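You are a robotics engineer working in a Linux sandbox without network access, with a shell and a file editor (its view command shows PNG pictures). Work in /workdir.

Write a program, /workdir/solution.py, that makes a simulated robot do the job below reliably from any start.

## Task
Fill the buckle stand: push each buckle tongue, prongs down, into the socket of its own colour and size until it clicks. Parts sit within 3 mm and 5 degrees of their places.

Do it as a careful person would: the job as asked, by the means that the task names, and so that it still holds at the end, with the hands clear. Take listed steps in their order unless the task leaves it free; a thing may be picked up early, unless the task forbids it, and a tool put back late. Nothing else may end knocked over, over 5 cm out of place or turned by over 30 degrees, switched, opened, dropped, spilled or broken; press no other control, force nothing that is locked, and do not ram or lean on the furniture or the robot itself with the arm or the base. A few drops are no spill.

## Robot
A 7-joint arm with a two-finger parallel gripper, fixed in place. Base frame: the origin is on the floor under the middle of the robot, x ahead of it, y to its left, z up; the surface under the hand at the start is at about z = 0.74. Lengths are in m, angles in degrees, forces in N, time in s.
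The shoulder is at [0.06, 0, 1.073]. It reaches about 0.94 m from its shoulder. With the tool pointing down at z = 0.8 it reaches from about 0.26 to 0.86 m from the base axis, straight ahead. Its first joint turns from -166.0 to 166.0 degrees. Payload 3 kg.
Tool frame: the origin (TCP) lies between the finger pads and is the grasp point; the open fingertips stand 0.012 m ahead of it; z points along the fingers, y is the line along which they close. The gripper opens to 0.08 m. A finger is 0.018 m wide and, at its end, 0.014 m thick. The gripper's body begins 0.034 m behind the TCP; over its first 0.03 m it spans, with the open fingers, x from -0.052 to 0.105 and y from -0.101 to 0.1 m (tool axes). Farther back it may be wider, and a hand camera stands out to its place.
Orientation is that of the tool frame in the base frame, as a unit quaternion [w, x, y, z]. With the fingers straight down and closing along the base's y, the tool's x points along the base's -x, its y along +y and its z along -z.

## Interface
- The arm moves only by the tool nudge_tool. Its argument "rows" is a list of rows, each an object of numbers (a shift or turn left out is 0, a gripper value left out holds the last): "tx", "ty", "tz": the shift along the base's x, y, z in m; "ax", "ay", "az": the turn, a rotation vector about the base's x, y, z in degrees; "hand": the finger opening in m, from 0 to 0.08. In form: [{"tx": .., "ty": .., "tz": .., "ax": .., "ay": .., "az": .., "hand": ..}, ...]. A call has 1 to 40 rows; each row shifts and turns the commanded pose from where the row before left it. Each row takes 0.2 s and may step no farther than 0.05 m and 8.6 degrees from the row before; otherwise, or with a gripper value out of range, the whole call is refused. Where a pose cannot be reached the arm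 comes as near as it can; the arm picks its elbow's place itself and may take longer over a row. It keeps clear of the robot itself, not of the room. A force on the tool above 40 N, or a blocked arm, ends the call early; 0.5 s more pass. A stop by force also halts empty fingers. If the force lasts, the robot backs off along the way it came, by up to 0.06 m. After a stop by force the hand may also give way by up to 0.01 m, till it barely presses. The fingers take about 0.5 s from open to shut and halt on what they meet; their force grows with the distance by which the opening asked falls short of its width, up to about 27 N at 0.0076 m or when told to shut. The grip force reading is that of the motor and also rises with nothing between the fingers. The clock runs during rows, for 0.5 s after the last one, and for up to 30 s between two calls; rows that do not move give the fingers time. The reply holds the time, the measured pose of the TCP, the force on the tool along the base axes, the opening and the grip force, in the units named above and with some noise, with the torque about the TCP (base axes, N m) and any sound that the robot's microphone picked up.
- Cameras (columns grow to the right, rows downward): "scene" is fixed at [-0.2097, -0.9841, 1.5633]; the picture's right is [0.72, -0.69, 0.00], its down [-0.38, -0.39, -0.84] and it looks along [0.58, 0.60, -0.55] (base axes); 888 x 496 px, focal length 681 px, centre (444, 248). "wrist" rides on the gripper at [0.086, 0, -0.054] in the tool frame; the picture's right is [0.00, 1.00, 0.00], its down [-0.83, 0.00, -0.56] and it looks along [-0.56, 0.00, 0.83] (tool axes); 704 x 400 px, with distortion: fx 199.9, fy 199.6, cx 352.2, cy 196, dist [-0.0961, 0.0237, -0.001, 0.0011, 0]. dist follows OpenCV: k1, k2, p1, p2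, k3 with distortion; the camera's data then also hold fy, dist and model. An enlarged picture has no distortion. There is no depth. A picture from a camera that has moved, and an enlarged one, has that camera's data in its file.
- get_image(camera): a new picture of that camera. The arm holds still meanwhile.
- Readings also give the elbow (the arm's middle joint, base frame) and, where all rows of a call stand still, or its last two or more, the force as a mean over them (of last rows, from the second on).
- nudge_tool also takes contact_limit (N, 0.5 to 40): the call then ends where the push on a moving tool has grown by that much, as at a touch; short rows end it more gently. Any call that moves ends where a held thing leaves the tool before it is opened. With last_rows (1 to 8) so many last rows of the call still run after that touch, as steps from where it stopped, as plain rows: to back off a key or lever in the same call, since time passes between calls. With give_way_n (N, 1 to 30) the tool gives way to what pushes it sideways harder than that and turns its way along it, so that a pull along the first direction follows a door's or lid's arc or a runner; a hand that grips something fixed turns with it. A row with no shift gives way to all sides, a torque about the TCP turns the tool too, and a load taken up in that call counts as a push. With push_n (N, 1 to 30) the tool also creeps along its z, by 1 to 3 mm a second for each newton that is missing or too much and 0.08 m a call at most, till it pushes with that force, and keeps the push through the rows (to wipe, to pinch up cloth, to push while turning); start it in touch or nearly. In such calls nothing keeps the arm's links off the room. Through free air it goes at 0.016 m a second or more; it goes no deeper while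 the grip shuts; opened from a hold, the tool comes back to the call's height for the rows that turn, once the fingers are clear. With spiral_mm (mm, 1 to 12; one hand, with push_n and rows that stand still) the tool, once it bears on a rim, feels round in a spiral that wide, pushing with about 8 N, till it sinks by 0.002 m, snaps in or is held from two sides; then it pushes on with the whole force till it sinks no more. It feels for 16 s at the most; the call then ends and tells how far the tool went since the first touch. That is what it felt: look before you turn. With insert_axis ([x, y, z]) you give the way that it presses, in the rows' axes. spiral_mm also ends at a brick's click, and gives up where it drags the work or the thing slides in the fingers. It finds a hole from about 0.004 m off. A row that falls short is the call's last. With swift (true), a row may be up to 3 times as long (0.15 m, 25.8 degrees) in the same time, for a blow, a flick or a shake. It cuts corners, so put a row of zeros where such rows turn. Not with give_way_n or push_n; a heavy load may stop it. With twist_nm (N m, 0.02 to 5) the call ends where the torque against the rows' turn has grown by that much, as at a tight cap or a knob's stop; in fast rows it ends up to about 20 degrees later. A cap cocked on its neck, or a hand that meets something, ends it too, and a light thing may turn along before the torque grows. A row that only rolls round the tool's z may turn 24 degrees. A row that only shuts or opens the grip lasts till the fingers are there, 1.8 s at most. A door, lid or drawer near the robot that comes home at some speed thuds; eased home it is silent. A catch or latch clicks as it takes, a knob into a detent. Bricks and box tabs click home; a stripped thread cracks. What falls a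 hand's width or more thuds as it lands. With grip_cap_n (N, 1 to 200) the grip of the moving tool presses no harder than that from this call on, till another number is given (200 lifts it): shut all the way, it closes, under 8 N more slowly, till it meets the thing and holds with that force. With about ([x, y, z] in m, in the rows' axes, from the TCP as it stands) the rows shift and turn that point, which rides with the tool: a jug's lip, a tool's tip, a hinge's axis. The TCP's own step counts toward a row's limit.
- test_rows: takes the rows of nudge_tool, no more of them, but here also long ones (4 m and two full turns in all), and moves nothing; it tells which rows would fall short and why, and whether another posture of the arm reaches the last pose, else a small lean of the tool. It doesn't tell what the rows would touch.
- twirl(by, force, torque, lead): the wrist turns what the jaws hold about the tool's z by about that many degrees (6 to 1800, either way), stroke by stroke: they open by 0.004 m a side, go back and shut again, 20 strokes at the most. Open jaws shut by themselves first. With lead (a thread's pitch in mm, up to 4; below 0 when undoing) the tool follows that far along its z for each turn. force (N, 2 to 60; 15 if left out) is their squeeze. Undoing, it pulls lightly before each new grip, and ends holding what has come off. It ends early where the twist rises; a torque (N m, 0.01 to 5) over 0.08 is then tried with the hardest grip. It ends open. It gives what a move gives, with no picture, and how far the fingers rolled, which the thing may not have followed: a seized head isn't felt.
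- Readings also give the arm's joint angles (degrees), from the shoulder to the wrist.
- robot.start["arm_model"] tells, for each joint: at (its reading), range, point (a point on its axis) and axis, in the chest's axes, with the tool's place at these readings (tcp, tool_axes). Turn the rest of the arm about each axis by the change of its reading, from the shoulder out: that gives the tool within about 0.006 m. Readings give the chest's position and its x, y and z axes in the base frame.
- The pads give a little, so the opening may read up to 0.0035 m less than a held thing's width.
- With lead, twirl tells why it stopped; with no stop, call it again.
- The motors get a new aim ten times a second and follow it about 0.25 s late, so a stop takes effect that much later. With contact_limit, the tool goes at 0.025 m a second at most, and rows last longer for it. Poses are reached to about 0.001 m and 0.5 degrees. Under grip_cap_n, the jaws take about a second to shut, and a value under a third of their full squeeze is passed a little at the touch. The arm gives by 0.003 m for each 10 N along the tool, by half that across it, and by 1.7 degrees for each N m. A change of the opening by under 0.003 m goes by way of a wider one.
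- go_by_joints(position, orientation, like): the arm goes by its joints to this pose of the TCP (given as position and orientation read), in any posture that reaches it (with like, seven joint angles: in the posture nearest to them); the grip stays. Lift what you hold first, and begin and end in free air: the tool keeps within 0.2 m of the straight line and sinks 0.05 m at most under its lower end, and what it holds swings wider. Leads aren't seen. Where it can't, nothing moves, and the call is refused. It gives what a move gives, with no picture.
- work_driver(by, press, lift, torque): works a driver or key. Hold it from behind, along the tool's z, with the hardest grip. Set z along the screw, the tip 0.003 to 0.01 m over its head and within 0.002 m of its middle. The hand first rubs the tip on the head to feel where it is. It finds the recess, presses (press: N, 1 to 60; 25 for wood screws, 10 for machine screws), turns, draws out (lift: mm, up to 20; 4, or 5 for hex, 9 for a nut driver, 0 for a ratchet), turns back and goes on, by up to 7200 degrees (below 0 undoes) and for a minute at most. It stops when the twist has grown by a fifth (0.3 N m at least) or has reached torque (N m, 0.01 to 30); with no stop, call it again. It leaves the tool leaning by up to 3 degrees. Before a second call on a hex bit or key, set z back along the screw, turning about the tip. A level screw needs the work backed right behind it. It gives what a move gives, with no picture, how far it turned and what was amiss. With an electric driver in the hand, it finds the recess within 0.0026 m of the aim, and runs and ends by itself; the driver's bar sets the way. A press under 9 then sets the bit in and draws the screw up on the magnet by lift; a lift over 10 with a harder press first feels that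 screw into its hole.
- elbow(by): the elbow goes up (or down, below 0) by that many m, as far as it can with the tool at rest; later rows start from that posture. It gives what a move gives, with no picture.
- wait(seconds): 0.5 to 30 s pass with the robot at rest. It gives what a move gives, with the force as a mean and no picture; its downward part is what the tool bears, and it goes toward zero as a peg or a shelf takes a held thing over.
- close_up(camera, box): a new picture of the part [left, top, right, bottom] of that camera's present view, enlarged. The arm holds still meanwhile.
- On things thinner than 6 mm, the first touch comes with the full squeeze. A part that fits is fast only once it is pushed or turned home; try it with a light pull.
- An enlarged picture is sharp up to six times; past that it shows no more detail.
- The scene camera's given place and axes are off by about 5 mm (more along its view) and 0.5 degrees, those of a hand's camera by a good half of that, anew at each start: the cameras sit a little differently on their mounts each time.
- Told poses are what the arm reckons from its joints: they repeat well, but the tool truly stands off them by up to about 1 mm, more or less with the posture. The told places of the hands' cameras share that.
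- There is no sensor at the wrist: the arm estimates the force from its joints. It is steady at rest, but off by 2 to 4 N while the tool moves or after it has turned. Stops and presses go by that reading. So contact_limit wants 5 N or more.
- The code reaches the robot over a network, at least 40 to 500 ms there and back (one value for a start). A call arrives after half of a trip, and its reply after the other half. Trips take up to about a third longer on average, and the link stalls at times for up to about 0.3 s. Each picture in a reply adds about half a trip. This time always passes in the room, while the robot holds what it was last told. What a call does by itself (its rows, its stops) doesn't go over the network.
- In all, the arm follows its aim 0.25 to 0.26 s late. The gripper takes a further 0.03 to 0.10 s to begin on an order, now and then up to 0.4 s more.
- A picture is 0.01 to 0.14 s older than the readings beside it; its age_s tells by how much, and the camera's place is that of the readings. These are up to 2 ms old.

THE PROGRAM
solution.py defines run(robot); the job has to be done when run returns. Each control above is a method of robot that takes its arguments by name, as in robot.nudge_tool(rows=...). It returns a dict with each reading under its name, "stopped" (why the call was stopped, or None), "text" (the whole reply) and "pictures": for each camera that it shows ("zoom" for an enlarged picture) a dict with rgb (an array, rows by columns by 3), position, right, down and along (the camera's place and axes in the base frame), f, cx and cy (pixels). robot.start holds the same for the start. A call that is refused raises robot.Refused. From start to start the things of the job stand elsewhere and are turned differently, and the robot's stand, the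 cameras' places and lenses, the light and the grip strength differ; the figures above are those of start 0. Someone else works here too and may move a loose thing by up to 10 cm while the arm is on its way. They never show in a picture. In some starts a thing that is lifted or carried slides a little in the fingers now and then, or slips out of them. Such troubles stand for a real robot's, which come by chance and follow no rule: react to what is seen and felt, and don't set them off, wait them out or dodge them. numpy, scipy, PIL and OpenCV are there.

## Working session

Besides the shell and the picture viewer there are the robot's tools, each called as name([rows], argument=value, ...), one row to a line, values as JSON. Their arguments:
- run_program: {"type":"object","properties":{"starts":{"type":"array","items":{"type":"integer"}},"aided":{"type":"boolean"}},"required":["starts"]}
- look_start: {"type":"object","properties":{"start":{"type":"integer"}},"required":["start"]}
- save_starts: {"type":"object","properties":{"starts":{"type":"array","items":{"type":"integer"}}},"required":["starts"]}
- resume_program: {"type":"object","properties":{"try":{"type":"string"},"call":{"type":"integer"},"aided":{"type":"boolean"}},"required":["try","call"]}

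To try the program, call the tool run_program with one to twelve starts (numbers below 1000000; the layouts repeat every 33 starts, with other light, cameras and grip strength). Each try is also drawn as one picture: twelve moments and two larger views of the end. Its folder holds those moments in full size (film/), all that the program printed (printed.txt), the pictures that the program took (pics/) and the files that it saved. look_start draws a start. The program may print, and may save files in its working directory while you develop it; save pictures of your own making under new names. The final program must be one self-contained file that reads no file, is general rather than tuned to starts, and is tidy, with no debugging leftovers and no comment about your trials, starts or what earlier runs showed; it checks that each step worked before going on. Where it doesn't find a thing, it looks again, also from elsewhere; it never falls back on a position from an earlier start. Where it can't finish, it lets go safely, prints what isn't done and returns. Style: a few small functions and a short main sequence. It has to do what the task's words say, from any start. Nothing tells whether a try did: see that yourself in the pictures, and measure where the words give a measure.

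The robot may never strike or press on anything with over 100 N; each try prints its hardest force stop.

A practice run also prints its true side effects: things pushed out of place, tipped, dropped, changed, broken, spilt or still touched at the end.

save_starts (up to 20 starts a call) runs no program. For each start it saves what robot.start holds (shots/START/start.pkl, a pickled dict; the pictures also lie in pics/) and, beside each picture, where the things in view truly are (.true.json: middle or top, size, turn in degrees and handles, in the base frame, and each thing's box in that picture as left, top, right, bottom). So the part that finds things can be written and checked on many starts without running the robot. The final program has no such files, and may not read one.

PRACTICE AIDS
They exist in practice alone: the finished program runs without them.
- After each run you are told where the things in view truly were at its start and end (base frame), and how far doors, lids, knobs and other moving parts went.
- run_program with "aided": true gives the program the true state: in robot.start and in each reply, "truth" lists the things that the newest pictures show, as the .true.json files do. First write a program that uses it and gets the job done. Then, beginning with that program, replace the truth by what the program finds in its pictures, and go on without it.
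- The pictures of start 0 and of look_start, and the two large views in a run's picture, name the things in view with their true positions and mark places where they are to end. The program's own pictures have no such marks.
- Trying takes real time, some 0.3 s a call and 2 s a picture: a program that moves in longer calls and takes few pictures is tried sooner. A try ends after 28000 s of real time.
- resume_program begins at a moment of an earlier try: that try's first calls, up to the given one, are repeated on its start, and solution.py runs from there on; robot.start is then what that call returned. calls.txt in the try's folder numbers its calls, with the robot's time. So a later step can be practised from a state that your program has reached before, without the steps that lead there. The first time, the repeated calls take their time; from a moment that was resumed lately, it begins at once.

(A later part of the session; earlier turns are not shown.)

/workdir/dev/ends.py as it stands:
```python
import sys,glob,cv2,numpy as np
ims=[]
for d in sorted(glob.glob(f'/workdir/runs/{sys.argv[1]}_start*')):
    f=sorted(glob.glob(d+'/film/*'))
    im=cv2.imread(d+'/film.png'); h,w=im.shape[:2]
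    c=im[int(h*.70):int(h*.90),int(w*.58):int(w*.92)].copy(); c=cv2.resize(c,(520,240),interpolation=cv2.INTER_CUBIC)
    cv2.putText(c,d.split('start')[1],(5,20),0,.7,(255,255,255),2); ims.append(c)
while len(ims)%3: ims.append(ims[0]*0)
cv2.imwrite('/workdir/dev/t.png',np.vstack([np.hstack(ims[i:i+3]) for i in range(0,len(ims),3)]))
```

run_program(starts=[600,601,602,603,604,605,606,607,608,609,610,611])

```text
start 600: the program ran to its end; ended at 400 s after 233 calls; force stops 0; side effects: none; picture: runs/047_start600/film.png
truly, at the start (base frame, m): buckle stand middle [0.698, 0.26, 0.781], turned -38.0 degrees; orange buckle tongue middle [0.798, 0.069, 0.746], turned -22.0 degrees; green buckle tongue middle [0.393, 0.332, 0.746], turned -37.0 degrees; red buckle tongue middle [0.946, 0.048, 0.747], turned -51.0 degrees; blue buckle tongue middle [0.518, 0.445, 0.747], turned -27.0 degrees; black buckle tongue middle [0.64, 0.073, 0.748], turned -64.0 degrees
truly, at the end (base frame, m): buckle stand middle [0.697, 0.26, 0.781], turned -38.0 degrees; orange buckle tongue middle [0.592, 0.342, 0.805], turned 141.0 degrees; green buckle tongue middle [0.634, 0.309, 0.807], turned 142.0 degrees; red buckle tongue middle [0.68, 0.273, 0.81], turned 142.0 degrees; blue buckle tongue middle [0.731, 0.233, 0.812], turned 142.0 degrees; black buckle tongue middle [0.789, 0.187, 0.817], turned 142.0 degrees; leaflet middle [0.833, 0.382, 0.873], turned -46.0 degrees
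All five tongues are home.

start 601: the program ran to its end; ended at 291 s after 220 calls; force stops 0; side effects: none; picture: runs/047_start601/film.png
truly, at the start (base frame, m): buckle stand middle [0.439, 0.518, 0.781], turned -32.0 degrees; orange buckle tongue middle [0.593, 0.299, 0.746], turned -38.0 degrees; green buckle tongue middle [0.184, 0.543, 0.746], turned -49.0 degrees; red buckle tongue middle [0.728, 0.433, 0.747], turned -54.0 degrees; blue buckle tongue middle [0.159, 0.76, 0.747], turned -11.0 degrees; black buckle tongue middle [0.308, 0.42, 0.748], turned -71.0 degrees
truly, at the end (base frame, m): buckle stand middle [0.439, 0.518, 0.781], turned -32.0 degrees; orange buckle tongue middle [0.327, 0.589, 0.805], turned 148.0 degrees; green buckle tongue middle [0.371, 0.561, 0.807], turned 147.0 degrees; red buckle tongue middle [0.421, 0.53, 0.81], turned 148.0 degrees; blue buckle tongue middle [0.475, 0.495, 0.812], turned 148.0 degrees; black buckle tongue middle [0.538, 0.455, 0.817], turned 148.0 degrees; leaflet middle [0.572, 0.671, 0.873], turned -45.0 degrees
All five tongues are home.

start 602: the program ran to its end; ended at 299 s after 220 calls; force stops 0; side effects: none; picture: runs/047_start602/film.png
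truly, at the start (base frame, m): buckle stand middle [0.538, 0.34, 0.781], turned -40.0 degrees; orange buckle tongue middle [0.649, -0.032, 0.746], turned -32.0 degrees; green buckle tongue middle [0.34, 0.473, 0.746], turned -76.0 degrees; red buckle tongue middle [0.772, 0.081, 0.747], turned -99.0 degrees; blue buckle tongue middle [0.378, 0.595, 0.747], turned -60.0 degrees; black buckle tongue middle [0.55, 0.141, 0.748], turned -55.0 degrees
truly, at the end (base frame, m): buckle stand middle [0.538, 0.34, 0.781], turned -40.0 degrees; orange buckle tongue middle [0.436, 0.425, 0.805], turned 141.0 degrees; green buckle tongue middle [0.477, 0.391, 0.807], turned 140.0 degrees; red buckle tongue middle [0.521, 0.354, 0.81], turned 140.0 degrees; blue buckle tongue middle [0.571, 0.312, 0.812], turned 140.0 degrees; black buckle tongue middle [0.628, 0.265, 0.817], turned 140.0 degrees; leaflet middle [0.739, 0.401, 0.873], turned -43.0 degrees
All five tongues are home.

start 603: the program ran to its end; ended at 255 s after 203 calls; force stops 0; side effects: none; picture: runs/047_start603/film.png
truly, at the start (base frame, m): buckle stand middle [0.59, 0.222, 0.781], turned -38.0 degrees; orange buckle tongue middle [0.658, -0.113, 0.746], turned -28.0 degrees; green buckle tongue middle [0.253, 0.308, 0.746], turned -42.0 degrees; red buckle tongue middle [0.787, 0.012, 0.747], turned -42.0 degrees; blue buckle tongue middle [0.468, 0.503, 0.747], turned -9.0 degrees; black buckle tongue middle [0.535, 0.104, 0.748], turned -71.0 degrees; leaflet middle [0.767, 0.309, 0.873], turned -42.0 degrees
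truly, at the end (base frame, m): buckle stand middle [0.589, 0.221, 0.781], turned -38.0 degrees; orange buckle tongue middle [0.485, 0.304, 0.805], turned 142.0 degrees; green buckle tongue middle [0.526, 0.271, 0.807], turned 142.0 degrees; red buckle tongue middle [0.572, 0.235, 0.81], turned 141.0 degrees; blue buckle tongue middle [0.623, 0.195, 0.812], turned 142.0 degrees; black buckle tongue middle [0.681, 0.149, 0.817], turned 141.0 degrees; leaflet middle [0.767, 0.309, 0.873], turned -42.0 degrees
All five tongues are home.

start 604: the program ran to its end; ended at 243 s after 187 calls; force stops 0; side effects: none; picture: runs/047_start604/film.png
truly, at the start (base frame, m): buckle stand middle [0.698, 0.266, 0.781], turned -36.0 degrees; orange buckle tongue middle [0.71, 0.025, 0.746], turned 7.0 degrees; green buckle tongue middle [0.426, 0.295, 0.746], turned -26.0 degrees; red buckle tongue middle [0.851, 0.107, 0.747], turned -47.0 degrees; blue buckle tongue middle [0.527, 0.55, 0.747], turned -35.0 degrees; black buckle tongue middle [0.569, 0.149, 0.748], turned -61.0 degrees
truly, at the end (base frame, m): buckle stand middle [0.698, 0.266, 0.781], turned -36.0 degrees; orange buckle tongue middle [0.59, 0.343, 0.805], turned 145.0 degrees; green buckle tongue middle [0.633, 0.313, 0.807], turned 144.0 degrees; red buckle tongue middle [0.68, 0.278, 0.81], turned 144.0 degrees; blue buckle tongue middle [0.733, 0.24, 0.812], turned 144.0 degrees; black buckle tongue middle [0.793, 0.197, 0.817], turned 144.0 degrees; leaflet middle [0.819, 0.423, 0.873], turned -45.0 degrees
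All five tongues are home.

start 605: the program ran to its end; ended at 388 s after 250 calls; force stops 0; side effects: none; picture: runs/047_start605/film.png
truly, at the start (base frame, m): buckle stand middle [0.451, 0.502, 0.781], turned -55.0 degrees; orange buckle tongue middle [0.693, 0.177, 0.746], turned -55.0 degrees; green buckle tongue middle [0.266, 0.461, 0.746], turned -24.0 degrees; red buckle tongue middle [0.8, 0.352, 0.747], turned -100.0 degrees; blue buckle tongue middle [0.31, 0.673, 0.747], turned -45.0 degrees; black buckle tongue middle [0.409, 0.334, 0.748], turned -63.0 degrees; leaflet middle [0.599, 0.622, 0.873], turned -44.0 degrees
truly, at the end (base frame, m): buckle stand middle [0.451, 0.502, 0.781], turned -55.0 degrees; orange buckle tongue middle [0.375, 0.611, 0.805], turned 125.0 degrees; green buckle tongue middle [0.405, 0.568, 0.807], turned 125.0 degrees; red buckle tongue middle [0.438, 0.52, 0.81], turned 125.0 degrees; blue buckle tongue middle [0.475, 0.466, 0.812], turned 125.0 degrees; black buckle tongue middle [0.517, 0.405, 0.817], turned 125.0 degrees; leaflet middle [0.599, 0.622, 0.873], turned -44.0 degrees
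All five tongues are home.

start 606: the program ran to its end; ended at 332 s after 235 calls; force stops 0; side effects: none; picture: runs/047_start606/film.png
truly, at the start (base frame, m): buckle stand middle [0.559, 0.374, 0.781], turned 136.0 degrees; orange buckle tongue middle [0.71, 0.171, 0.746], turned -22.0 degrees; green buckle tongue middle [0.326, 0.611, 0.746], turned -97.0 degrees; red buckle tongue middle [0.818, 0.205, 0.747], turned -49.0 degrees; blue buckle tongue middle [0.431, 0.704, 0.747], turned -44.0 degrees; black buckle tongue middle [0.446, 0.26, 0.748], turned -35.0 degrees
truly, at the end (base frame, m): buckle stand middle [0.559, 0.374, 0.781], turned 136.0 degrees; orange buckle tongue middle [0.654, 0.282, 0.805], turned 136.0 degrees; green buckle tongue middle [0.617, 0.318, 0.807], turned 136.0 degrees; red buckle tongue middle [0.575, 0.359, 0.81], turned 136.0 degrees; blue buckle tongue middle [0.528, 0.404, 0.812], turned 136.0 degrees; black buckle tongue middle [0.475, 0.456, 0.817], turned 136.0 degrees; leaflet middle [0.649, 0.529, 0.873], turned -42.0 degrees
All five tongues are home.

start 607: the program ran to its end; ended at 257 s after 204 calls; force stops 0; side effects: none; picture: runs/047_start607/film.png
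truly, at the start (base frame, m): buckle stand middle [0.719, 0.207, 0.781], turned 138.0 degrees; orange buckle tongue middle [0.798, -0.062, 0.746], turned -29.0 degrees; green buckle tongue middle [0.395, 0.324, 0.746], turned -64.0 degrees; red buckle tongue middle [0.864, -0.023, 0.747], turned -43.0 degrees; blue buckle tongue middle [0.462, 0.533, 0.747], turned -47.0 degrees; black buckle tongue middle [0.502, 0.258, 0.748], turned -30.0 degrees
truly, at the end (base frame, m): buckle stand middle [0.719, 0.207, 0.781], turned 138.0 degrees; orange buckle tongue middle [0.818, 0.117, 0.805], turned 138.0 degrees; green buckle tongue middle [0.779, 0.153, 0.807], turned 137.0 degrees; red buckle tongue middle [0.736, 0.192, 0.81], turned 138.0 degrees; blue buckle tongue middle [0.687, 0.236, 0.812], turned 137.0 degrees; black buckle tongue middle [0.633, 0.285, 0.817], turned 138.0 degrees; leaflet middle [0.823, 0.343, 0.873], turned -45.0 degrees
All five tongues are home.

start 608: the program ran to its end; ended at 339 s after 211 calls; force stops 0; side effects: none; picture: runs/047_start608/film.png
truly, at the start (base frame, m): buckle stand middle [0.623, -0.23, 0.781], turned -93.0 degrees; orange buckle tongue middle [0.448, -0.445, 0.746], turned -30.0 degrees; green buckle tongue middle [0.45, 0.12, 0.746], turned -99.0 degrees; red buckle tongue middle [0.711, -0.477, 0.747], turned -120.0 degrees; blue buckle tongue middle [0.676, 0.171, 0.747], turned -102.0 degrees; black buckle tongue middle [0.482, -0.26, 0.748], turned -59.0 degrees
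truly, at the end (base frame, m): buckle stand middle [0.623, -0.23, 0.781], turned -93.0 degrees; orange buckle tongue middle [0.63, -0.097, 0.805], turned 86.0 degrees; green buckle tongue middle [0.627, -0.15, 0.807], turned 87.0 degrees; red buckle tongue middle [0.624, -0.208, 0.81], turned 87.0 degrees; blue buckle tongue middle [0.621, -0.273, 0.812], turned 87.0 degrees; black buckle tongue middle [0.618, -0.347, 0.817], turned 87.0 degrees; leaflet middle [0.808, -0.205, 0.873], turned -88.0 degrees
All five tongues are home.

start 609: the program ran to its end; ended at 300 s after 219 calls; force stops 0; side effects: none; picture: runs/047_start609/film.png
truly, at the start (base frame, m): buckle stand middle [0.626, 0.197, 0.781], turned -51.0 degrees; orange buckle tongue middle [0.719, -0.032, 0.746], turned -47.0 degrees; green buckle tongue middle [0.259, 0.434, 0.746], turned -93.0 degrees; red buckle tongue middle [0.604, 0.032, 0.747], turned -97.0 degrees; blue buckle tongue middle [0.381, 0.518, 0.747], turned -37.0 degrees; black buckle tongue middle [0.417, 0.249, 0.748], turned -57.0 degrees
truly, at the end (base frame, m): buckle stand middle [0.626, 0.197, 0.781], turned -51.0 degrees; orange buckle tongue middle [0.543, 0.3, 0.805], turned 129.0 degrees; green buckle tongue middle [0.576, 0.259, 0.807], turned 129.0 degrees; red buckle tongue middle [0.612, 0.214, 0.81], turned 129.0 degrees; blue buckle tongue middle [0.653, 0.163, 0.812], turned 129.0 degrees; black buckle tongue middle [0.7, 0.106, 0.817], turned 129.0 degrees; leaflet middle [0.724, 0.352, 0.873], turned -44.0 degrees
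All five tongues are home.

start 610: the program ran to its end; ended at 331 s after 199 calls; force stops 0; side effects: none; picture: runs/047_start610/film.png
truly, at the start (base frame, m): buckle stand middle [0.686, 0.224, 0.781], turned -49.0 degrees; orange buckle tongue middle [0.804, -0.078, 0.746], turned -43.0 degrees; green buckle tongue middle [0.438, 0.355, 0.746], turned -59.0 degrees; red buckle tongue middle [0.9, -0.039, 0.747], turned -56.0 degrees; blue buckle tongue middle [0.466, 0.272, 0.747], turned -60.0 degrees; black buckle tongue middle [0.58, 0.088, 0.748], turned -86.0 degrees
truly, at the end (base frame, m): buckle stand middle [0.686, 0.224, 0.781], turned -49.0 degrees; orange buckle tongue middle [0.598, 0.324, 0.805], turned 132.0 degrees; green buckle tongue middle [0.633, 0.284, 0.807], turned 131.0 degrees; red buckle tongue middle [0.672, 0.24, 0.81], turned 131.0 degrees; blue buckle tongue middle [0.714, 0.192, 0.812], turned 131.0 degrees; black buckle tongue middle [0.763, 0.136, 0.817], turned 131.0 degrees; leaflet middle [0.814, 0.337, 0.873], turned -45.0 degrees
All five tongues are home.

start 611: the program ran to its end; ended at 455 s after 299 calls; force stops 0; side effects: none; picture: runs/047_start611/film.png
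truly, at the start (base frame, m): buckle stand middle [0.77, -0.185, 0.781], turned -99.0 degrees; orange buckle tongue middle [0.657, -0.551, 0.746], turned -56.0 degrees; green buckle tongue middle [0.598, 0.072, 0.746], turned -88.0 degrees; red buckle tongue middle [0.75, -0.447, 0.747], turned -128.0 degrees; blue buckle tongue middle [0.832, 0.047, 0.747], turned -71.0 degrees; black buckle tongue middle [0.635, -0.164, 0.748], turned -62.0 degrees
truly, at the end (base frame, m): buckle stand middle [0.77, -0.185, 0.781], turned -98.0 degrees; orange buckle tongue middle [0.79, -0.054, 0.805], turned 82.0 degrees; green buckle tongue middle [0.782, -0.106, 0.807], turned 82.0 degrees; red buckle tongue middle [0.773, -0.164, 0.81], turned 82.0 degrees; blue buckle tongue middle [0.764, -0.228, 0.812], turned 82.0 degrees; black buckle tongue middle [0.753, -0.301, 0.817], turned 82.0 degrees; leaflet middle [0.959, -0.265, 0.873], turned -92.0 degrees
All five tongues are home.
```

```bash
cd /workdir && python dev/ends.py 047 && ls -la dev/t.png
```

```text
-rw-r--r-- 1 agent agent 1733196 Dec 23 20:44 dev/t.png
```

View /workdir/dev/t.png

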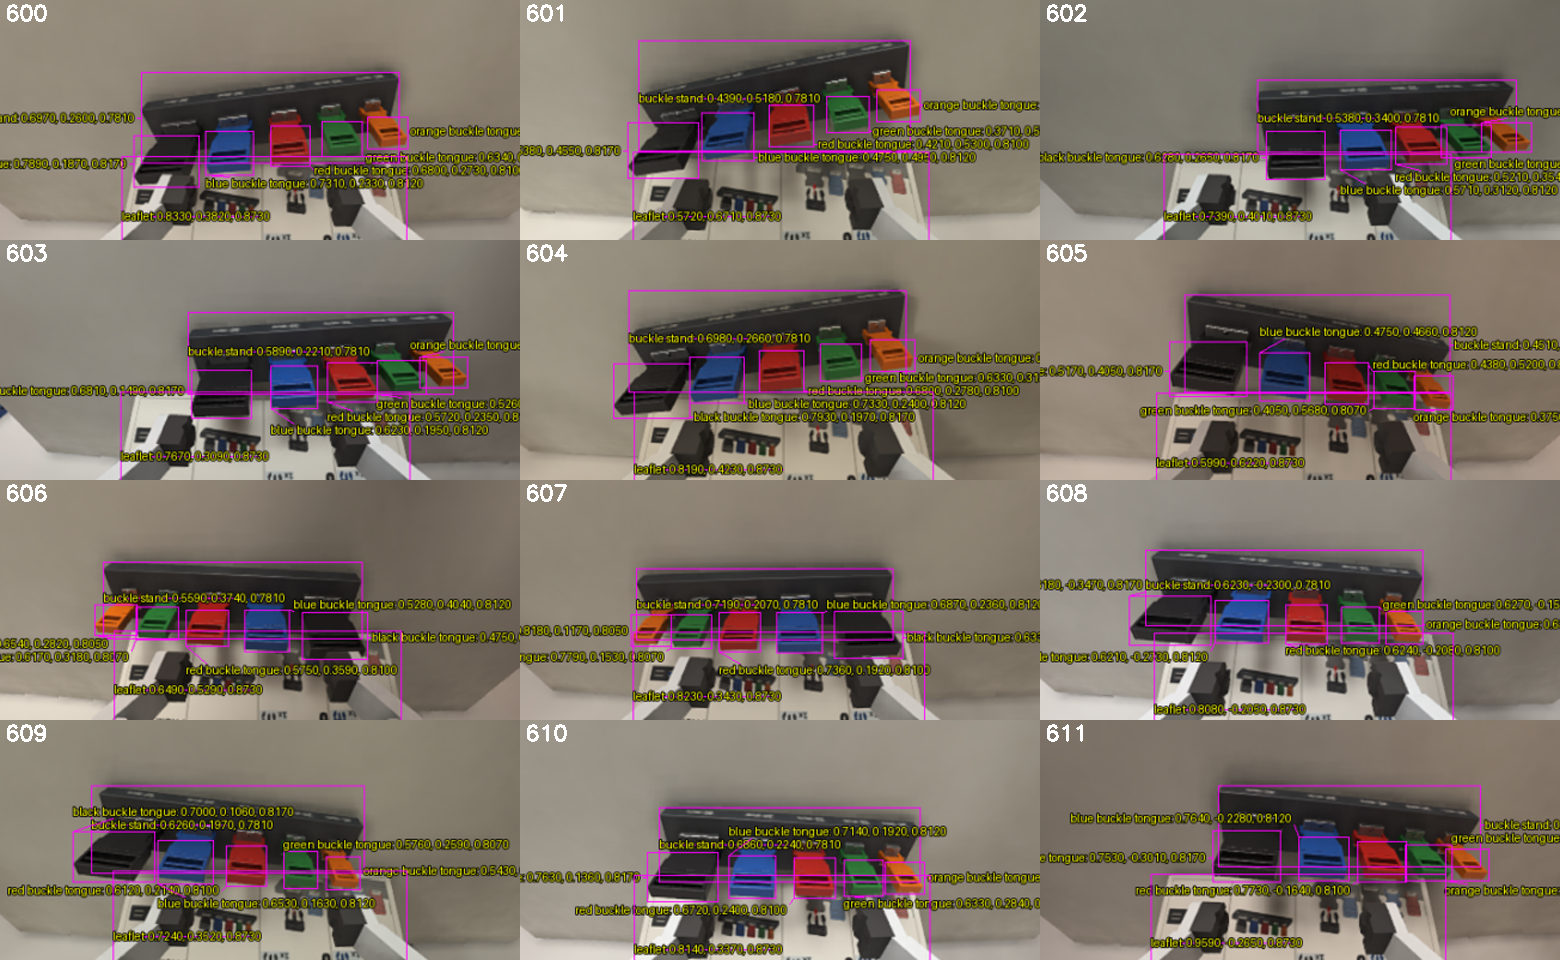

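run_program(starts=[612,613,614,615,616,617,618,619,620,621,622,623])

```text
start 612: the program ran to its end; ended at 311 s after 204 calls; force stops 0; side effects: none; picture: runs/048_start612/film.png
truly, at the start (base frame, m): buckle stand middle [0.71, 0.247, 0.781], turned -43.0 degrees; orange buckle tongue middle [0.812, 0.044, 0.746], turned -25.0 degrees; green buckle tongue middle [0.477, 0.362, 0.746], turned -46.0 degrees; red buckle tongue middle [0.926, 0.131, 0.747], turned -66.0 degrees; blue buckle tongue middle [0.466, 0.554, 0.747], turned -36.0 degrees; black buckle tongue middle [0.547, 0.225, 0.748], turned -18.0 degrees
truly, at the end (base frame, m): buckle stand middle [0.71, 0.247, 0.781], turned -43.0 degrees; orange buckle tongue middle [0.612, 0.337, 0.805], turned 138.0 degrees; green buckle tongue middle [0.65, 0.301, 0.807], turned 137.0 degrees; red buckle tongue middle [0.694, 0.262, 0.81], turned 137.0 degrees; blue buckle tongue middle [0.741, 0.218, 0.812], turned 138.0 degrees; black buckle tongue middle [0.796, 0.168, 0.817], turned 137.0 degrees; leaflet middle [0.803, 0.419, 0.873], turned -48.0 degrees
All five tongues are home.

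start 613: the program ran to its end; ended at 334 s after 227 calls; force stops 0; side effects: none; picture: runs/048_start613/film.png
truly, at the start (base frame, m): buckle stand middle [0.343, 0.634, 0.781], turned -10.0 degrees; orange buckle tongue middle [0.596, 0.465, 0.746], turned 38.0 degrees; green buckle tongue middle [0.107, 0.568, 0.746], turned -50.0 degrees; red buckle tongue middle [0.589, 0.616, 0.747], turned -4.0 degrees; blue buckle tongue middle [0.03, 0.617, 0.747], turned -17.0 degrees; black buckle tongue middle [0.228, 0.46, 0.748], turned -36.0 degrees; leaflet middle [0.28, 0.829, 0.873], turned 0.0 degrees
truly, at the end (base frame, m): buckle stand middle [0.343, 0.633, 0.781], turned -10.0 degrees; orange buckle tongue middle [0.212, 0.657, 0.805], turned 169.0 degrees; green buckle tongue middle [0.263, 0.648, 0.807], turned 170.0 degrees; red buckle tongue middle [0.321, 0.637, 0.81], turned 170.0 degrees; blue buckle tongue middle [0.384, 0.626, 0.812], turned 170.0 degrees; black buckle tongue middle [0.458, 0.613, 0.817], turned 170.0 degrees; leaflet middle [0.28, 0.829, 0.873], turned 0.0 degrees
All five tongues are home.

start 614: the program ran to its end; ended at 281 s after 196 calls; force stops 0; side effects: none; picture: runs/048_start614/film.png
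truly, at the start (base frame, m): buckle stand middle [0.562, 0.562, 0.781], turned -43.0 degrees; orange buckle tongue middle [0.668, 0.272, 0.746], turned 8.0 degrees; green buckle tongue middle [0.275, 0.574, 0.746], turned -70.0 degrees; red buckle tongue middle [0.812, 0.331, 0.747], turned -56.0 degrees; blue buckle tongue middle [0.362, 0.716, 0.747], turned -16.0 degrees; black buckle tongue middle [0.481, 0.423, 0.748], turned -17.0 degrees
truly, at the end (base frame, m): buckle stand middle [0.562, 0.562, 0.781], turned -43.0 degrees; orange buckle tongue middle [0.466, 0.654, 0.805], turned 136.0 degrees; green buckle tongue middle [0.504, 0.618, 0.807], turned 137.0 degrees; red buckle tongue middle [0.546, 0.578, 0.81], turned 136.0 degrees; blue buckle tongue middle [0.594, 0.533, 0.812], turned 137.0 degrees; black buckle tongue middle [0.648, 0.482, 0.817], turned 137.0 degrees; leaflet middle [0.671, 0.69, 0.873], turned -43.0 degrees
All five tongues are home.

start 615: the program ran to its end; ended at 380 s after 241 calls; force stops 0; side effects: none; picture: runs/048_start615/film.png
truly, at the start (base frame, m): buckle stand middle [0.669, -0.258, 0.781], turned -89.0 degrees; orange buckle tongue middle [0.522, -0.479, 0.746], turned -57.0 degrees; green buckle tongue middle [0.577, 0.067, 0.746], turned -118.0 degrees; red buckle tongue middle [0.739, -0.472, 0.747], turned -98.0 degrees; blue buckle tongue middle [0.586, -0.032, 0.747], turned -43.0 degrees; black buckle tongue middle [0.55, -0.188, 0.748], turned -86.0 degrees
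truly, at the end (base frame, m): buckle stand middle [0.669, -0.258, 0.781], turned -89.0 degrees; orange buckle tongue middle [0.667, -0.125, 0.805], turned 91.0 degrees; green buckle tongue middle [0.668, -0.178, 0.807], turned 91.0 degrees; red buckle tongue middle [0.669, -0.236, 0.81], turned 91.0 degrees; blue buckle tongue middle [0.67, -0.301, 0.812], turned 91.0 degrees; black buckle tongue middle [0.671, -0.375, 0.817], turned 91.0 degrees; leaflet middle [0.846, -0.193, 0.873], turned -86.0 degrees
All five tongues are home.

start 616: the program ran to its end; ended at 266 s after 205 calls; force stops 0; side effects: none; picture: runs/048_start616/film.png
truly, at the start (base frame, m): buckle stand middle [0.397, -0.592, 0.781], turned -131.0 degrees; orange buckle tongue middle [0.084, -0.745, 0.746], turned -104.0 degrees; green buckle tongue middle [0.473, -0.353, 0.746], turned -158.0 degrees; red buckle tongue middle [0.193, -0.708, 0.747], turned -166.0 degrees; blue buckle tongue middle [0.672, -0.478, 0.747], turned -94.0 degrees; black buckle tongue middle [0.219, -0.578, 0.748], turned -128.0 degrees
truly, at the end (base frame, m): buckle stand middle [0.397, -0.592, 0.781], turned -131.0 degrees; orange buckle tongue middle [0.485, -0.492, 0.805], turned 48.0 degrees; green buckle tongue middle [0.45, -0.531, 0.807], turned 49.0 degrees; red buckle tongue middle [0.412, -0.575, 0.81], turned 49.0 degrees; blue buckle tongue middle [0.369, -0.624, 0.812], turned 49.0 degrees; black buckle tongue middle [0.32, -0.679, 0.817], turned 49.0 degrees; leaflet middle [0.459, -0.787, 0.873], turned -135.0 degrees
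All five tongues are home.

start 617: the program ran to its end; ended at 285 s after 213 calls; force stops 0; side effects: none; picture: runs/048_start617/film.png
truly, at the start (base frame, m): buckle stand middle [0.659, 0.217, 0.781], turned -51.0 degrees; orange buckle tongue middle [0.876, -0.039, 0.746], turned -32.0 degrees; green buckle tongue middle [0.463, 0.429, 0.746], turned -74.0 degrees; red buckle tongue middle [0.872, 0.044, 0.747], turned -60.0 degrees; blue buckle tongue middle [0.58, 0.467, 0.747], turned -35.0 degrees; black buckle tongue middle [0.664, 0.024, 0.748], turned -52.0 degrees
truly, at the end (base frame, m): buckle stand middle [0.659, 0.217, 0.781], turned -51.0 degrees; orange buckle tongue middle [0.576, 0.321, 0.805], turned 128.0 degrees; green buckle tongue middle [0.609, 0.28, 0.807], turned 128.0 degrees; red buckle tongue middle [0.645, 0.235, 0.81], turned 128.0 degrees; blue buckle tongue middle [0.686, 0.184, 0.812], turned 128.0 degrees; black buckle tongue middle [0.732, 0.126, 0.817], turned 129.0 degrees; leaflet middle [0.861, 0.303, 0.873], turned -44.0 degrees
All five tongues are home.

start 618: the program ran to its end; ended at 300 s after 225 calls; force stops 0; side effects: none; picture: runs/048_start618/film.png
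truly, at the start (base frame, m): buckle stand middle [0.56, 0.478, 0.781], turned -36.0 degrees; orange buckle tongue middle [0.818, 0.197, 0.746], turned -55.0 degrees; green buckle tongue middle [0.305, 0.559, 0.746], turned -79.0 degrees; red buckle tongue middle [0.695, 0.209, 0.747], turned -101.0 degrees; blue buckle tongue middle [0.396, 0.681, 0.747], turned -27.0 degrees; black buckle tongue middle [0.492, 0.33, 0.748], turned -17.0 degrees
truly, at the end (base frame, m): buckle stand middle [0.56, 0.478, 0.781], turned -36.0 degrees; orange buckle tongue middle [0.452, 0.556, 0.805], turned 144.0 degrees; green buckle tongue middle [0.494, 0.525, 0.807], turned 144.0 degrees; red buckle tongue middle [0.542, 0.491, 0.81], turned 143.0 degrees; blue buckle tongue middle [0.595, 0.453, 0.812], turned 144.0 degrees; black buckle tongue middle [0.655, 0.409, 0.817], turned 144.0 degrees; leaflet middle [0.744, 0.553, 0.873], turned -44.0 degrees
All five tongues are home.

start 619: the program ran to its end; ended at 256 s after 209 calls; force stops 0; side effects: none; picture: runs/048_start619/film.png
truly, at the start (base frame, m): buckle stand middle [0.62, -0.154, 0.781], turned -88.0 degrees; orange buckle tongue middle [0.607, -0.374, 0.746], turned -79.0 degrees; green buckle tongue middle [0.551, 0.097, 0.746], turned -109.0 degrees; red buckle tongue middle [0.645, -0.467, 0.747], turned -144.0 degrees; blue buckle tongue middle [0.637, 0.158, 0.747], turned -96.0 degrees; black buckle tongue middle [0.498, -0.119, 0.748], turned -66.0 degrees; leaflet middle [0.797, -0.162, 0.873], turned -86.0 degrees
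truly, at the end (base frame, m): buckle stand middle [0.62, -0.154, 0.781], turned -88.0 degrees; orange buckle tongue middle [0.616, -0.021, 0.805], turned 92.0 degrees; green buckle tongue middle [0.618, -0.073, 0.807], turned 92.0 degrees; red buckle tongue middle [0.619, -0.132, 0.81], turned 92.0 degrees; blue buckle tongue middle [0.621, -0.197, 0.812], turned 92.0 degrees; black buckle tongue middle [0.624, -0.271, 0.817], turned 92.0 degrees; leaflet middle [0.797, -0.162, 0.873], turned -86.0 degrees
All five tongues are home.

start 620: the program ran to its end; ended at 288 s after 226 calls; force stops 0; side effects: none; picture: runs/048_start620/film.png
truly, at the start (base frame, m): buckle stand middle [0.624, -0.181, 0.781], turned 103.0 degrees; orange buckle tongue middle [0.495, -0.564, 0.746], turned -97.0 degrees; green buckle tongue middle [0.571, 0.1, 0.746], turned -73.0 degrees; red buckle tongue middle [0.641, -0.429, 0.747], turned -124.0 degrees; blue buckle tongue middle [0.662, 0.096, 0.747], turned -80.0 degrees; black buckle tongue middle [0.476, -0.193, 0.748], turned -112.0 degrees
truly, at the end (base frame, m): buckle stand middle [0.624, -0.181, 0.781], turned 103.0 degrees; orange buckle tongue middle [0.654, -0.31, 0.805], turned 104.0 degrees; green buckle tongue middle [0.642, -0.259, 0.807], turned 103.0 degrees; red buckle tongue middle [0.629, -0.202, 0.81], turned 103.0 degrees; blue buckle tongue middle [0.614, -0.139, 0.812], turned 103.0 degrees; black buckle tongue middle [0.597, -0.067, 0.817], turned 103.0 degrees; leaflet middle [0.829, -0.23, 0.873], turned -90.0 degrees
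All five tongues are home.

start 621: the program ran to its end; ended at 323 s after 240 calls; force stops 0; side effects: none; picture: runs/048_start621/film.png
truly, at the start (base frame, m): buckle stand middle [0.768, -0.23, 0.781], turned 80.0 degrees; orange buckle tongue middle [0.687, -0.54, 0.746], turned -42.0 degrees; green buckle tongue middle [0.746, 0.024, 0.746], turned -74.0 degrees; red buckle tongue middle [0.666, -0.453, 0.747], turned -129.0 degrees; blue buckle tongue middle [0.851, 0.008, 0.747], turned -48.0 degrees; black buckle tongue middle [0.618, -0.258, 0.748], turned -81.0 degrees
truly, at the end (base frame, m): buckle stand middle [0.768, -0.23, 0.781], turned 80.0 degrees; orange buckle tongue middle [0.745, -0.361, 0.805], turned 79.0 degrees; green buckle tongue middle [0.754, -0.309, 0.807], turned 80.0 degrees; red buckle tongue middle [0.764, -0.252, 0.81], turned 80.0 degrees; blue buckle tongue middle [0.775, -0.188, 0.812], turned 80.0 degrees; black buckle tongue middle [0.788, -0.115, 0.817], turned 80.0 degrees; leaflet middle [0.965, -0.27, 0.873], turned -90.0 degrees
All five tongues are home.

start 622: the program ran to its end; ended at 305 s after 221 calls; force stops 0; side effects: none; picture: runs/048_start622/film.png
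truly, at the start (base frame, m): buckle stand middle [0.425, 0.339, 0.781], turned -53.0 degrees; orange buckle tongue middle [0.454, 0.048, 0.746], turned 1.0 degrees; green buckle tongue middle [0.209, 0.379, 0.746], turned -62.0 degrees; red buckle tongue middle [0.617, 0.121, 0.747], turned -98.0 degrees; blue buckle tongue middle [0.217, 0.521, 0.747], turned -72.0 degrees; black buckle tongue middle [0.262, 0.258, 0.748], turned -38.0 degrees; leaflet middle [0.581, 0.442, 0.873], turned -44.0 degrees
truly, at the end (base frame, m): buckle stand middle [0.425, 0.339, 0.781], turned -53.0 degrees; orange buckle tongue middle [0.344, 0.444, 0.805], turned 127.0 degrees; green buckle tongue middle [0.376, 0.403, 0.807], turned 127.0 degrees; red buckle tongue middle [0.412, 0.356, 0.81], turned 127.0 degrees; blue buckle tongue middle [0.451, 0.304, 0.812], turned 128.0 degrees; black buckle tongue middle [0.496, 0.246, 0.817], turned 128.0 degrees; leaflet middle [0.581, 0.442, 0.873], turned -44.0 degrees
All five tongues are home.

start 623: the program ran to its end; ended at 276 s after 216 calls; force stops 0; side effects: none; picture: runs/048_start623/film.png
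truly, at the start (base frame, m): buckle stand middle [0.222, -0.599, 0.781], turned -124.0 degrees; orange buckle tongue middle [-0.136, -0.715, 0.746], turned -90.0 degrees; green buckle tongue middle [0.356, -0.433, 0.746], turned -151.0 degrees; red buckle tongue middle [-0.004, -0.819, 0.747], turned -139.0 degrees; blue buckle tongue middle [0.502, -0.431, 0.747], turned -110.0 degrees; black buckle tongue middle [0.109, -0.519, 0.748], turned -157.0 degrees; leaflet middle [0.341, -0.748, 0.873], turned -135.0 degrees
truly, at the end (base frame, m): buckle stand middle [0.222, -0.599, 0.781], turned -124.0 degrees; orange buckle tongue middle [0.297, -0.489, 0.805], turned 56.0 degrees; green buckle tongue middle [0.267, -0.532, 0.807], turned 56.0 degrees; red buckle tongue middle [0.235, -0.581, 0.81], turned 55.0 degrees; blue buckle tongue middle [0.198, -0.634, 0.812], turned 56.0 degrees; black buckle tongue middle [0.157, -0.696, 0.817], turned 56.0 degrees; leaflet middle [0.341, -0.748, 0.873], turned -135.0 degrees
All five tongues are home.
```

run_program(starts=[624,625,626,627,628,629,630,631,632,712,745,778])

```text
start 624: the program ran to its end; ended at 293 s after 233 calls; force stops 0; side effects: none; picture: runs/049_start624/film.png
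truly, at the start (base frame, m): buckle stand middle [0.399, -0.528, 0.781], turned 45.0 degrees; orange buckle tongue middle [0.137, -0.719, 0.746], turned -135.0 degrees; green buckle tongue middle [0.354, -0.333, 0.746], turned -163.0 degrees; red buckle tongue middle [0.315, -0.832, 0.747], turned -162.0 degrees; blue buckle tongue middle [0.583, -0.343, 0.747], turned -113.0 degrees; black buckle tongue middle [0.177, -0.623, 0.748], turned -134.0 degrees
truly, at the end (base frame, m): buckle stand middle [0.398, -0.528, 0.781], turned 45.0 degrees; orange buckle tongue middle [0.304, -0.622, 0.805], turned 46.0 degrees; green buckle tongue middle [0.342, -0.585, 0.807], turned 46.0 degrees; red buckle tongue middle [0.383, -0.544, 0.81], turned 46.0 degrees; blue buckle tongue middle [0.429, -0.498, 0.812], turned 45.0 degrees; black buckle tongue middle [0.481, -0.445, 0.817], turned 45.0 degrees; leaflet middle [0.539, -0.671, 0.873], turned -133.0 degrees
All five tongues are home.

start 625: the program ran to its end; ended at 271 s after 213 calls; force stops 0; side effects: none; picture: runs/049_start625/film.png
truly, at the start (base frame, m): buckle stand middle [0.689, -0.325, 0.781], turned 99.0 degrees; orange buckle tongue middle [0.577, -0.607, 0.746], turned -97.0 degrees; green buckle tongue middle [0.633, -0.083, 0.746], turned -91.0 degrees; red buckle tongue middle [0.654, -0.63, 0.747], turned -89.0 degrees; blue buckle tongue middle [0.735, 0.029, 0.747], turned -106.0 degrees; black buckle tongue middle [0.573, -0.232, 0.748], turned -85.0 degrees
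truly, at the end (base frame, m): buckle stand middle [0.689, -0.325, 0.781], turned 99.0 degrees; orange buckle tongue middle [0.709, -0.457, 0.805], turned 98.0 degrees; green buckle tongue middle [0.701, -0.405, 0.807], turned 97.0 degrees; red buckle tongue middle [0.693, -0.347, 0.81], turned 98.0 degrees; blue buckle tongue middle [0.683, -0.283, 0.812], turned 98.0 degrees; black buckle tongue middle [0.672, -0.209, 0.817], turned 99.0 degrees; leaflet middle [0.879, -0.28, 0.873], turned -90.0 degrees
All five tongues are home.

start 626: the program ran to its end; ended at 255 s after 196 calls; force stops 0; side effects: none; picture: runs/049_start626/film.png
truly, at the start (base frame, m): buckle stand middle [0.686, 0.196, 0.781], turned -53.0 degrees; orange buckle tongue middle [0.784, -0.102, 0.746], turned 5.0 degrees; green buckle tongue middle [0.349, 0.276, 0.746], turned -27.0 degrees; red buckle tongue middle [0.934, 0.034, 0.747], turned -103.0 degrees; blue buckle tongue middle [0.461, 0.306, 0.747], turned -56.0 degrees; black buckle tongue middle [0.556, 0.124, 0.748], turned -22.0 degrees
truly, at the end (base frame, m): buckle stand middle [0.686, 0.196, 0.781], turned -53.0 degrees; orange buckle tongue middle [0.605, 0.302, 0.805], turned 128.0 degrees; green buckle tongue middle [0.637, 0.26, 0.807], turned 127.0 degrees; red buckle tongue middle [0.672, 0.214, 0.81], turned 127.0 degrees; blue buckle tongue middle [0.712, 0.162, 0.812], turned 128.0 degrees; black buckle tongue middle [0.757, 0.103, 0.817], turned 127.0 degrees; leaflet middle [0.841, 0.317, 0.873], turned -46.0 degrees
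All five tongues are home.

start 627: the program ran to its end; ended at 310 s after 202 calls; force stops 0; side effects: none; picture: runs/049_start627/film.png
truly, at the start (base frame, m): buckle stand middle [0.623, -0.315, 0.781], turned -91.0 degrees; orange buckle tongue middle [0.512, -0.464, 0.746], turned -72.0 degrees; green buckle tongue middle [0.586, 0.046, 0.746], turned -103.0 degrees; red buckle tongue middle [0.592, -0.586, 0.747], turned -121.0 degrees; blue buckle tongue middle [0.713, 0.017, 0.747], turned -51.0 degrees; black buckle tongue middle [0.477, -0.324, 0.748], turned -103.0 degrees
truly, at the end (base frame, m): buckle stand middle [0.622, -0.315, 0.781], turned -91.0 degrees; orange buckle tongue middle [0.624, -0.182, 0.805], turned 90.0 degrees; green buckle tongue middle [0.623, -0.235, 0.807], turned 89.0 degrees; red buckle tongue middle [0.623, -0.293, 0.81], turned 89.0 degrees; blue buckle tongue middle [0.622, -0.358, 0.812], turned 89.0 degrees; black buckle tongue middle [0.621, -0.432, 0.817], turned 89.0 degrees; leaflet middle [0.79, -0.362, 0.873], turned -91.0 degrees
All five tongues are home.

start 628: the program ran to its end; ended at 333 s after 241 calls; force stops 0; side effects: none; picture: runs/049_start628/film.png
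truly, at the start (base frame, m): buckle stand middle [0.66, 0.377, 0.781], turned 130.0 degrees; orange buckle tongue middle [0.923, 0.132, 0.746], turned -18.0 degrees; green buckle tongue middle [0.458, 0.386, 0.746], turned -37.0 degrees; red buckle tongue middle [0.791, 0.123, 0.747], turned -32.0 degrees; blue buckle tongue middle [0.484, 0.535, 0.747], turned -52.0 degrees; black buckle tongue middle [0.58, 0.239, 0.748], turned -21.0 degrees
truly, at the end (base frame, m): buckle stand middle [0.66, 0.377, 0.781], turned 130.0 degrees; orange buckle tongue middle [0.745, 0.275, 0.805], turned 130.0 degrees; green buckle tongue middle [0.712, 0.315, 0.807], turned 130.0 degrees; red buckle tongue middle [0.674, 0.36, 0.81], turned 130.0 degrees; blue buckle tongue middle [0.632, 0.41, 0.812], turned 130.0 degrees; black buckle tongue middle [0.585, 0.466, 0.817], turned 130.0 degrees; leaflet middle [0.757, 0.529, 0.873], turned -47.0 degrees
All five tongues are home.

start 629: the program ran to its end; ended at 262 s after 219 calls; force stops 0; side effects: none; picture: runs/049_start629/film.png
truly, at the start (base frame, m): buckle stand middle [0.275, -0.54, 0.781], turned -140.0 degrees; orange buckle tongue middle [-0.017, -0.63, 0.746], turned -131.0 degrees; green buckle tongue middle [0.351, -0.281, 0.746], turned -128.0 degrees; red buckle tongue middle [0.109, -0.828, 0.747], turned 175.0 degrees; blue buckle tongue middle [0.465, -0.343, 0.747], turned -105.0 degrees; black buckle tongue middle [0.197, -0.397, 0.748], turned -146.0 degrees; leaflet middle [0.397, -0.67, 0.873], turned -134.0 degrees
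truly, at the end (base frame, m): buckle stand middle [0.275, -0.539, 0.781], turned -140.0 degrees; orange buckle tongue middle [0.377, -0.454, 0.805], turned 40.0 degrees; green buckle tongue middle [0.337, -0.488, 0.807], turned 40.0 degrees; red buckle tongue middle [0.292, -0.525, 0.81], turned 40.0 degrees; blue buckle tongue middle [0.242, -0.567, 0.812], turned 41.0 degrees; black buckle tongue middle [0.186, -0.615, 0.817], turned 40.0 degrees; leaflet middle [0.397, -0.67, 0.873], turned -134.0 degrees
All five tongues are home.

start 630: the program ran to its end; ended at 303 s after 236 calls; force stops 0; side effects: none; picture: runs/049_start630/film.png
truly, at the start (base frame, m): buckle stand middle [0.692, -0.086, 0.781], turned 101.0 degrees; orange buckle tongue middle [0.478, -0.401, 0.746], turned -63.0 degrees; green buckle tongue middle [0.557, 0.016, 0.746], turned -81.0 degrees; red buckle tongue middle [0.687, -0.5, 0.747], turned -149.0 degrees; blue buckle tongue middle [0.702, 0.141, 0.747], turned -76.0 degrees; black buckle tongue middle [0.559, -0.23, 0.748], turned -76.0 degrees
truly, at the end (base frame, m): buckle stand middle [0.692, -0.086, 0.781], turned 101.0 degrees; orange buckle tongue middle [0.716, -0.216, 0.805], turned 102.0 degrees; green buckle tongue middle [0.707, -0.165, 0.807], turned 101.0 degrees; red buckle tongue middle [0.696, -0.107, 0.81], turned 100.0 degrees; blue buckle tongue middle [0.684, -0.043, 0.812], turned 101.0 degrees; black buckle tongue middle [0.67, 0.029, 0.817], turned 101.0 degrees; leaflet middle [0.879, -0.18, 0.873], turned -90.0 degrees
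All five tongues are home.

start 631: the program ran to its end; ended at 291 s after 214 calls; force stops 0; side effects: none; picture: runs/049_start631/film.png
truly, at the start (base frame, m): buckle stand middle [0.566, -0.121, 0.781], turned -99.0 degrees; orange buckle tongue middle [0.384, -0.437, 0.746], turned -61.0 degrees; green buckle tongue middle [0.427, 0.169, 0.746], turned -95.0 degrees; red buckle tongue middle [0.571, -0.416, 0.747], turned -88.0 degrees; blue buckle tongue middle [0.606, 0.205, 0.747], turned -113.0 degrees; black buckle tongue middle [0.438, -0.061, 0.748], turned -81.0 degrees
truly, at the end (base frame, m): buckle stand middle [0.566, -0.121, 0.781], turned -99.0 degrees; orange buckle tongue middle [0.587, 0.01, 0.805], turned 80.0 degrees; green buckle tongue middle [0.579, -0.042, 0.807], turned 80.0 degrees; red buckle tongue middle [0.569, -0.1, 0.81], turned 81.0 degrees; blue buckle tongue middle [0.559, -0.164, 0.812], turned 81.0 degrees; black buckle tongue middle [0.547, -0.237, 0.817], turned 81.0 degrees; leaflet middle [0.753, -0.125, 0.873], turned -88.0 degrees
All five tongues are home.

start 632: the program ran to its end; ended at 254 s after 193 calls; force stops 0; side effects: none; picture: runs/049_start632/film.png
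truly, at the start (base frame, m): buckle stand middle [0.579, 0.446, 0.781], turned -47.0 degrees; orange buckle tongue middle [0.774, 0.225, 0.746], turned 11.0 degrees; green buckle tongue middle [0.378, 0.555, 0.746], turned -89.0 degrees; red buckle tongue middle [0.662, 0.215, 0.747], turned -53.0 degrees; blue buckle tongue middle [0.504, 0.739, 0.747], turned -65.0 degrees; black buckle tongue middle [0.531, 0.299, 0.748], turned -73.0 degrees; leaflet middle [0.771, 0.499, 0.873], turned -45.0 degrees
truly, at the end (base frame, m): buckle stand middle [0.579, 0.446, 0.781], turned -47.0 degrees; orange buckle tongue middle [0.489, 0.544, 0.805], turned 132.0 degrees; green buckle tongue middle [0.525, 0.505, 0.807], turned 133.0 degrees; red buckle tongue middle [0.564, 0.462, 0.81], turned 132.0 degrees; blue buckle tongue middle [0.608, 0.414, 0.812], turned 133.0 degrees; black buckle tongue middle [0.658, 0.36, 0.817], turned 133.0 degrees; leaflet middle [0.771, 0.499, 0.873], turned -45.0 degrees
All five tongues are home.

start 712: the program ran to its end; ended at 285 s after 231 calls; force stops 0; side effects: none; picture: runs/049_start712/film.png
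truly, at the start (base frame, m): buckle stand middle [0.343, 0.634, 0.781], turned -10.0 degrees; orange buckle tongue middle [0.596, 0.465, 0.746], turned 38.0 degrees; green buckle tongue middle [0.107, 0.568, 0.746], turned -50.0 degrees; red buckle tongue middle [0.589, 0.616, 0.747], turned -4.0 degrees; blue buckle tongue middle [0.03, 0.617, 0.747], turned -17.0 degrees; black buckle tongue middle [0.228, 0.46, 0.748], turned -36.0 degrees; leaflet middle [0.28, 0.829, 0.873], turned 0.0 degrees
truly, at the end (base frame, m): buckle stand middle [0.343, 0.633, 0.781], turned -10.0 degrees; orange buckle tongue middle [0.212, 0.657, 0.805], turned 170.0 degrees; green buckle tongue middle [0.264, 0.648, 0.807], turned 170.0 degrees; red buckle tongue middle [0.321, 0.637, 0.81], turned 170.0 degrees; blue buckle tongue middle [0.385, 0.626, 0.812], turned 170.0 degrees; black buckle tongue middle [0.458, 0.613, 0.817], turned 170.0 degrees; leaflet middle [0.28, 0.829, 0.873], turned 0.0 degrees
All five tongues are home.

start 745: the program ran to its end; ended at 289 s after 225 calls; force stops 0; side effects: none; picture: runs/049_start745/film.png
truly, at the start (base frame, m): buckle stand middle [0.343, 0.634, 0.781], turned -10.0 degrees; orange buckle tongue middle [0.596, 0.465, 0.746], turned 38.0 degrees; green buckle tongue middle [0.107, 0.568, 0.746], turned -50.0 degrees; red buckle tongue middle [0.589, 0.616, 0.747], turned -4.0 degrees; blue buckle tongue middle [0.03, 0.617, 0.747], turned -17.0 degrees; black buckle tongue middle [0.228, 0.46, 0.748], turned -36.0 degrees
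truly, at the end (base frame, m): buckle stand middle [0.342, 0.634, 0.781], turned -10.0 degrees; orange buckle tongue middle [0.212, 0.657, 0.805], turned 170.0 degrees; green buckle tongue middle [0.263, 0.648, 0.807], turned 170.0 degrees; red buckle tongue middle [0.321, 0.638, 0.81], turned 170.0 degrees; blue buckle tongue middle [0.385, 0.626, 0.812], turned 170.0 degrees; black buckle tongue middle [0.458, 0.613, 0.817], turned 170.0 degrees; leaflet middle [0.28, 0.829, 0.873], turned 0.0 degrees
All five tongues are home.

start 778: the program ran to its end; ended at 295 s after 238 calls; force stops 0; side effects: none; picture: runs/049_start778/film.png
truly, at the start (base frame, m): buckle stand middle [0.343, 0.634, 0.781], turned -10.0 degrees; orange buckle tongue middle [0.596, 0.465, 0.746], turned 38.0 degrees; green buckle tongue middle [0.107, 0.568, 0.746], turned -50.0 degrees; red buckle tongue middle [0.589, 0.616, 0.747], turned -4.0 degrees; blue buckle tongue middle [0.03, 0.617, 0.747], turned -17.0 degrees; black buckle tongue middle [0.228, 0.46, 0.748], turned -36.0 degrees
truly, at the end (base frame, m): buckle stand middle [0.343, 0.634, 0.781], turned -10.0 degrees; orange buckle tongue middle [0.213, 0.657, 0.805], turned 171.0 degrees; green buckle tongue middle [0.264, 0.648, 0.807], turned 170.0 degrees; red buckle tongue middle [0.322, 0.637, 0.81], turned 170.0 degrees; blue buckle tongue middle [0.386, 0.626, 0.812], turned 170.0 degrees; black buckle tongue middle [0.459, 0.613, 0.817], turned 170.0 degrees; leaflet middle [0.28, 0.829, 0.873], turned 0.0 degrees
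All five tongues are home.
```

```bash
cd /workdir && cmp solution.py /tmp/solution_v8.py && ls runs/049_start778 && sed -n 40,75p runs/049_start778/calls.txt | cut -c1-220; cat runs/04[789]_*/printed.txt | sort | uniq -c; grep -il "pop\|thud\|left the tool" runs/04[789]_*/* 2>/dev/null | grep -v png | head
```

```text
calls.txt
film
film.png
pics
printed.txt
solution.py
40 53.2 s go_by_joints
41 54.1 s go_by_joints
42 54.1 s close_up
43 54.3 s close_up
44 55.7 s nudge_tool
45 55.7 s close_up
46 55.9 s close_up
47 56.8 s nudge_tool
48 58.7 s nudge_tool
49 59.5 s nudge_tool
50 61.7 s nudge_tool
51 63.2 s nudge_tool
52 64.8 s nudge_tool
53 65.5 s nudge_tool
54 66.5 s nudge_tool
55 67.5 s nudge_tool
56 67.5 s close_up
57 68.3 s close_up
58 69.1 s close_up
59 69.6 s close_up
60 71.4 s nudge_tool
61 72.9 s go_by_joints
62 74.4 s go_by_joints
63 75.9 s go_by_joints
64 77.5 s go_by_joints
65 77.6 s close_up
66 78.3 s close_up
67 80.1 s nudge_tool
68 81.6 s go_by_joints
69 83.0 s go_by_joints
70 84.4 s go_by_joints
71 84.5 s close_up
72 84.9 s close_up
73 86.2 s nudge_tool
74 89.4 s nudge_tool
75 90.9 s nudge_tool
     36 All five tongues are home.
runs/047_start600/solution.py
runs/047_start601/solution.py
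runs/047_start602/solution.py
runs/047_start603/solution.py
runs/047_start604/solution.py
runs/047_start605/solution.py
runs/047_start606/solution.py
runs/047_start607/solution.py
runs/047_start608/solution.py
runs/047_start609/solution.py
```

```bash
cd /workdir && python dev/ends.py 048 && cp dev/t.png dev/t48.png && python dev/ends.py 049 && cp dev/t.png dev/t49.png
```

```text
(no output)
```

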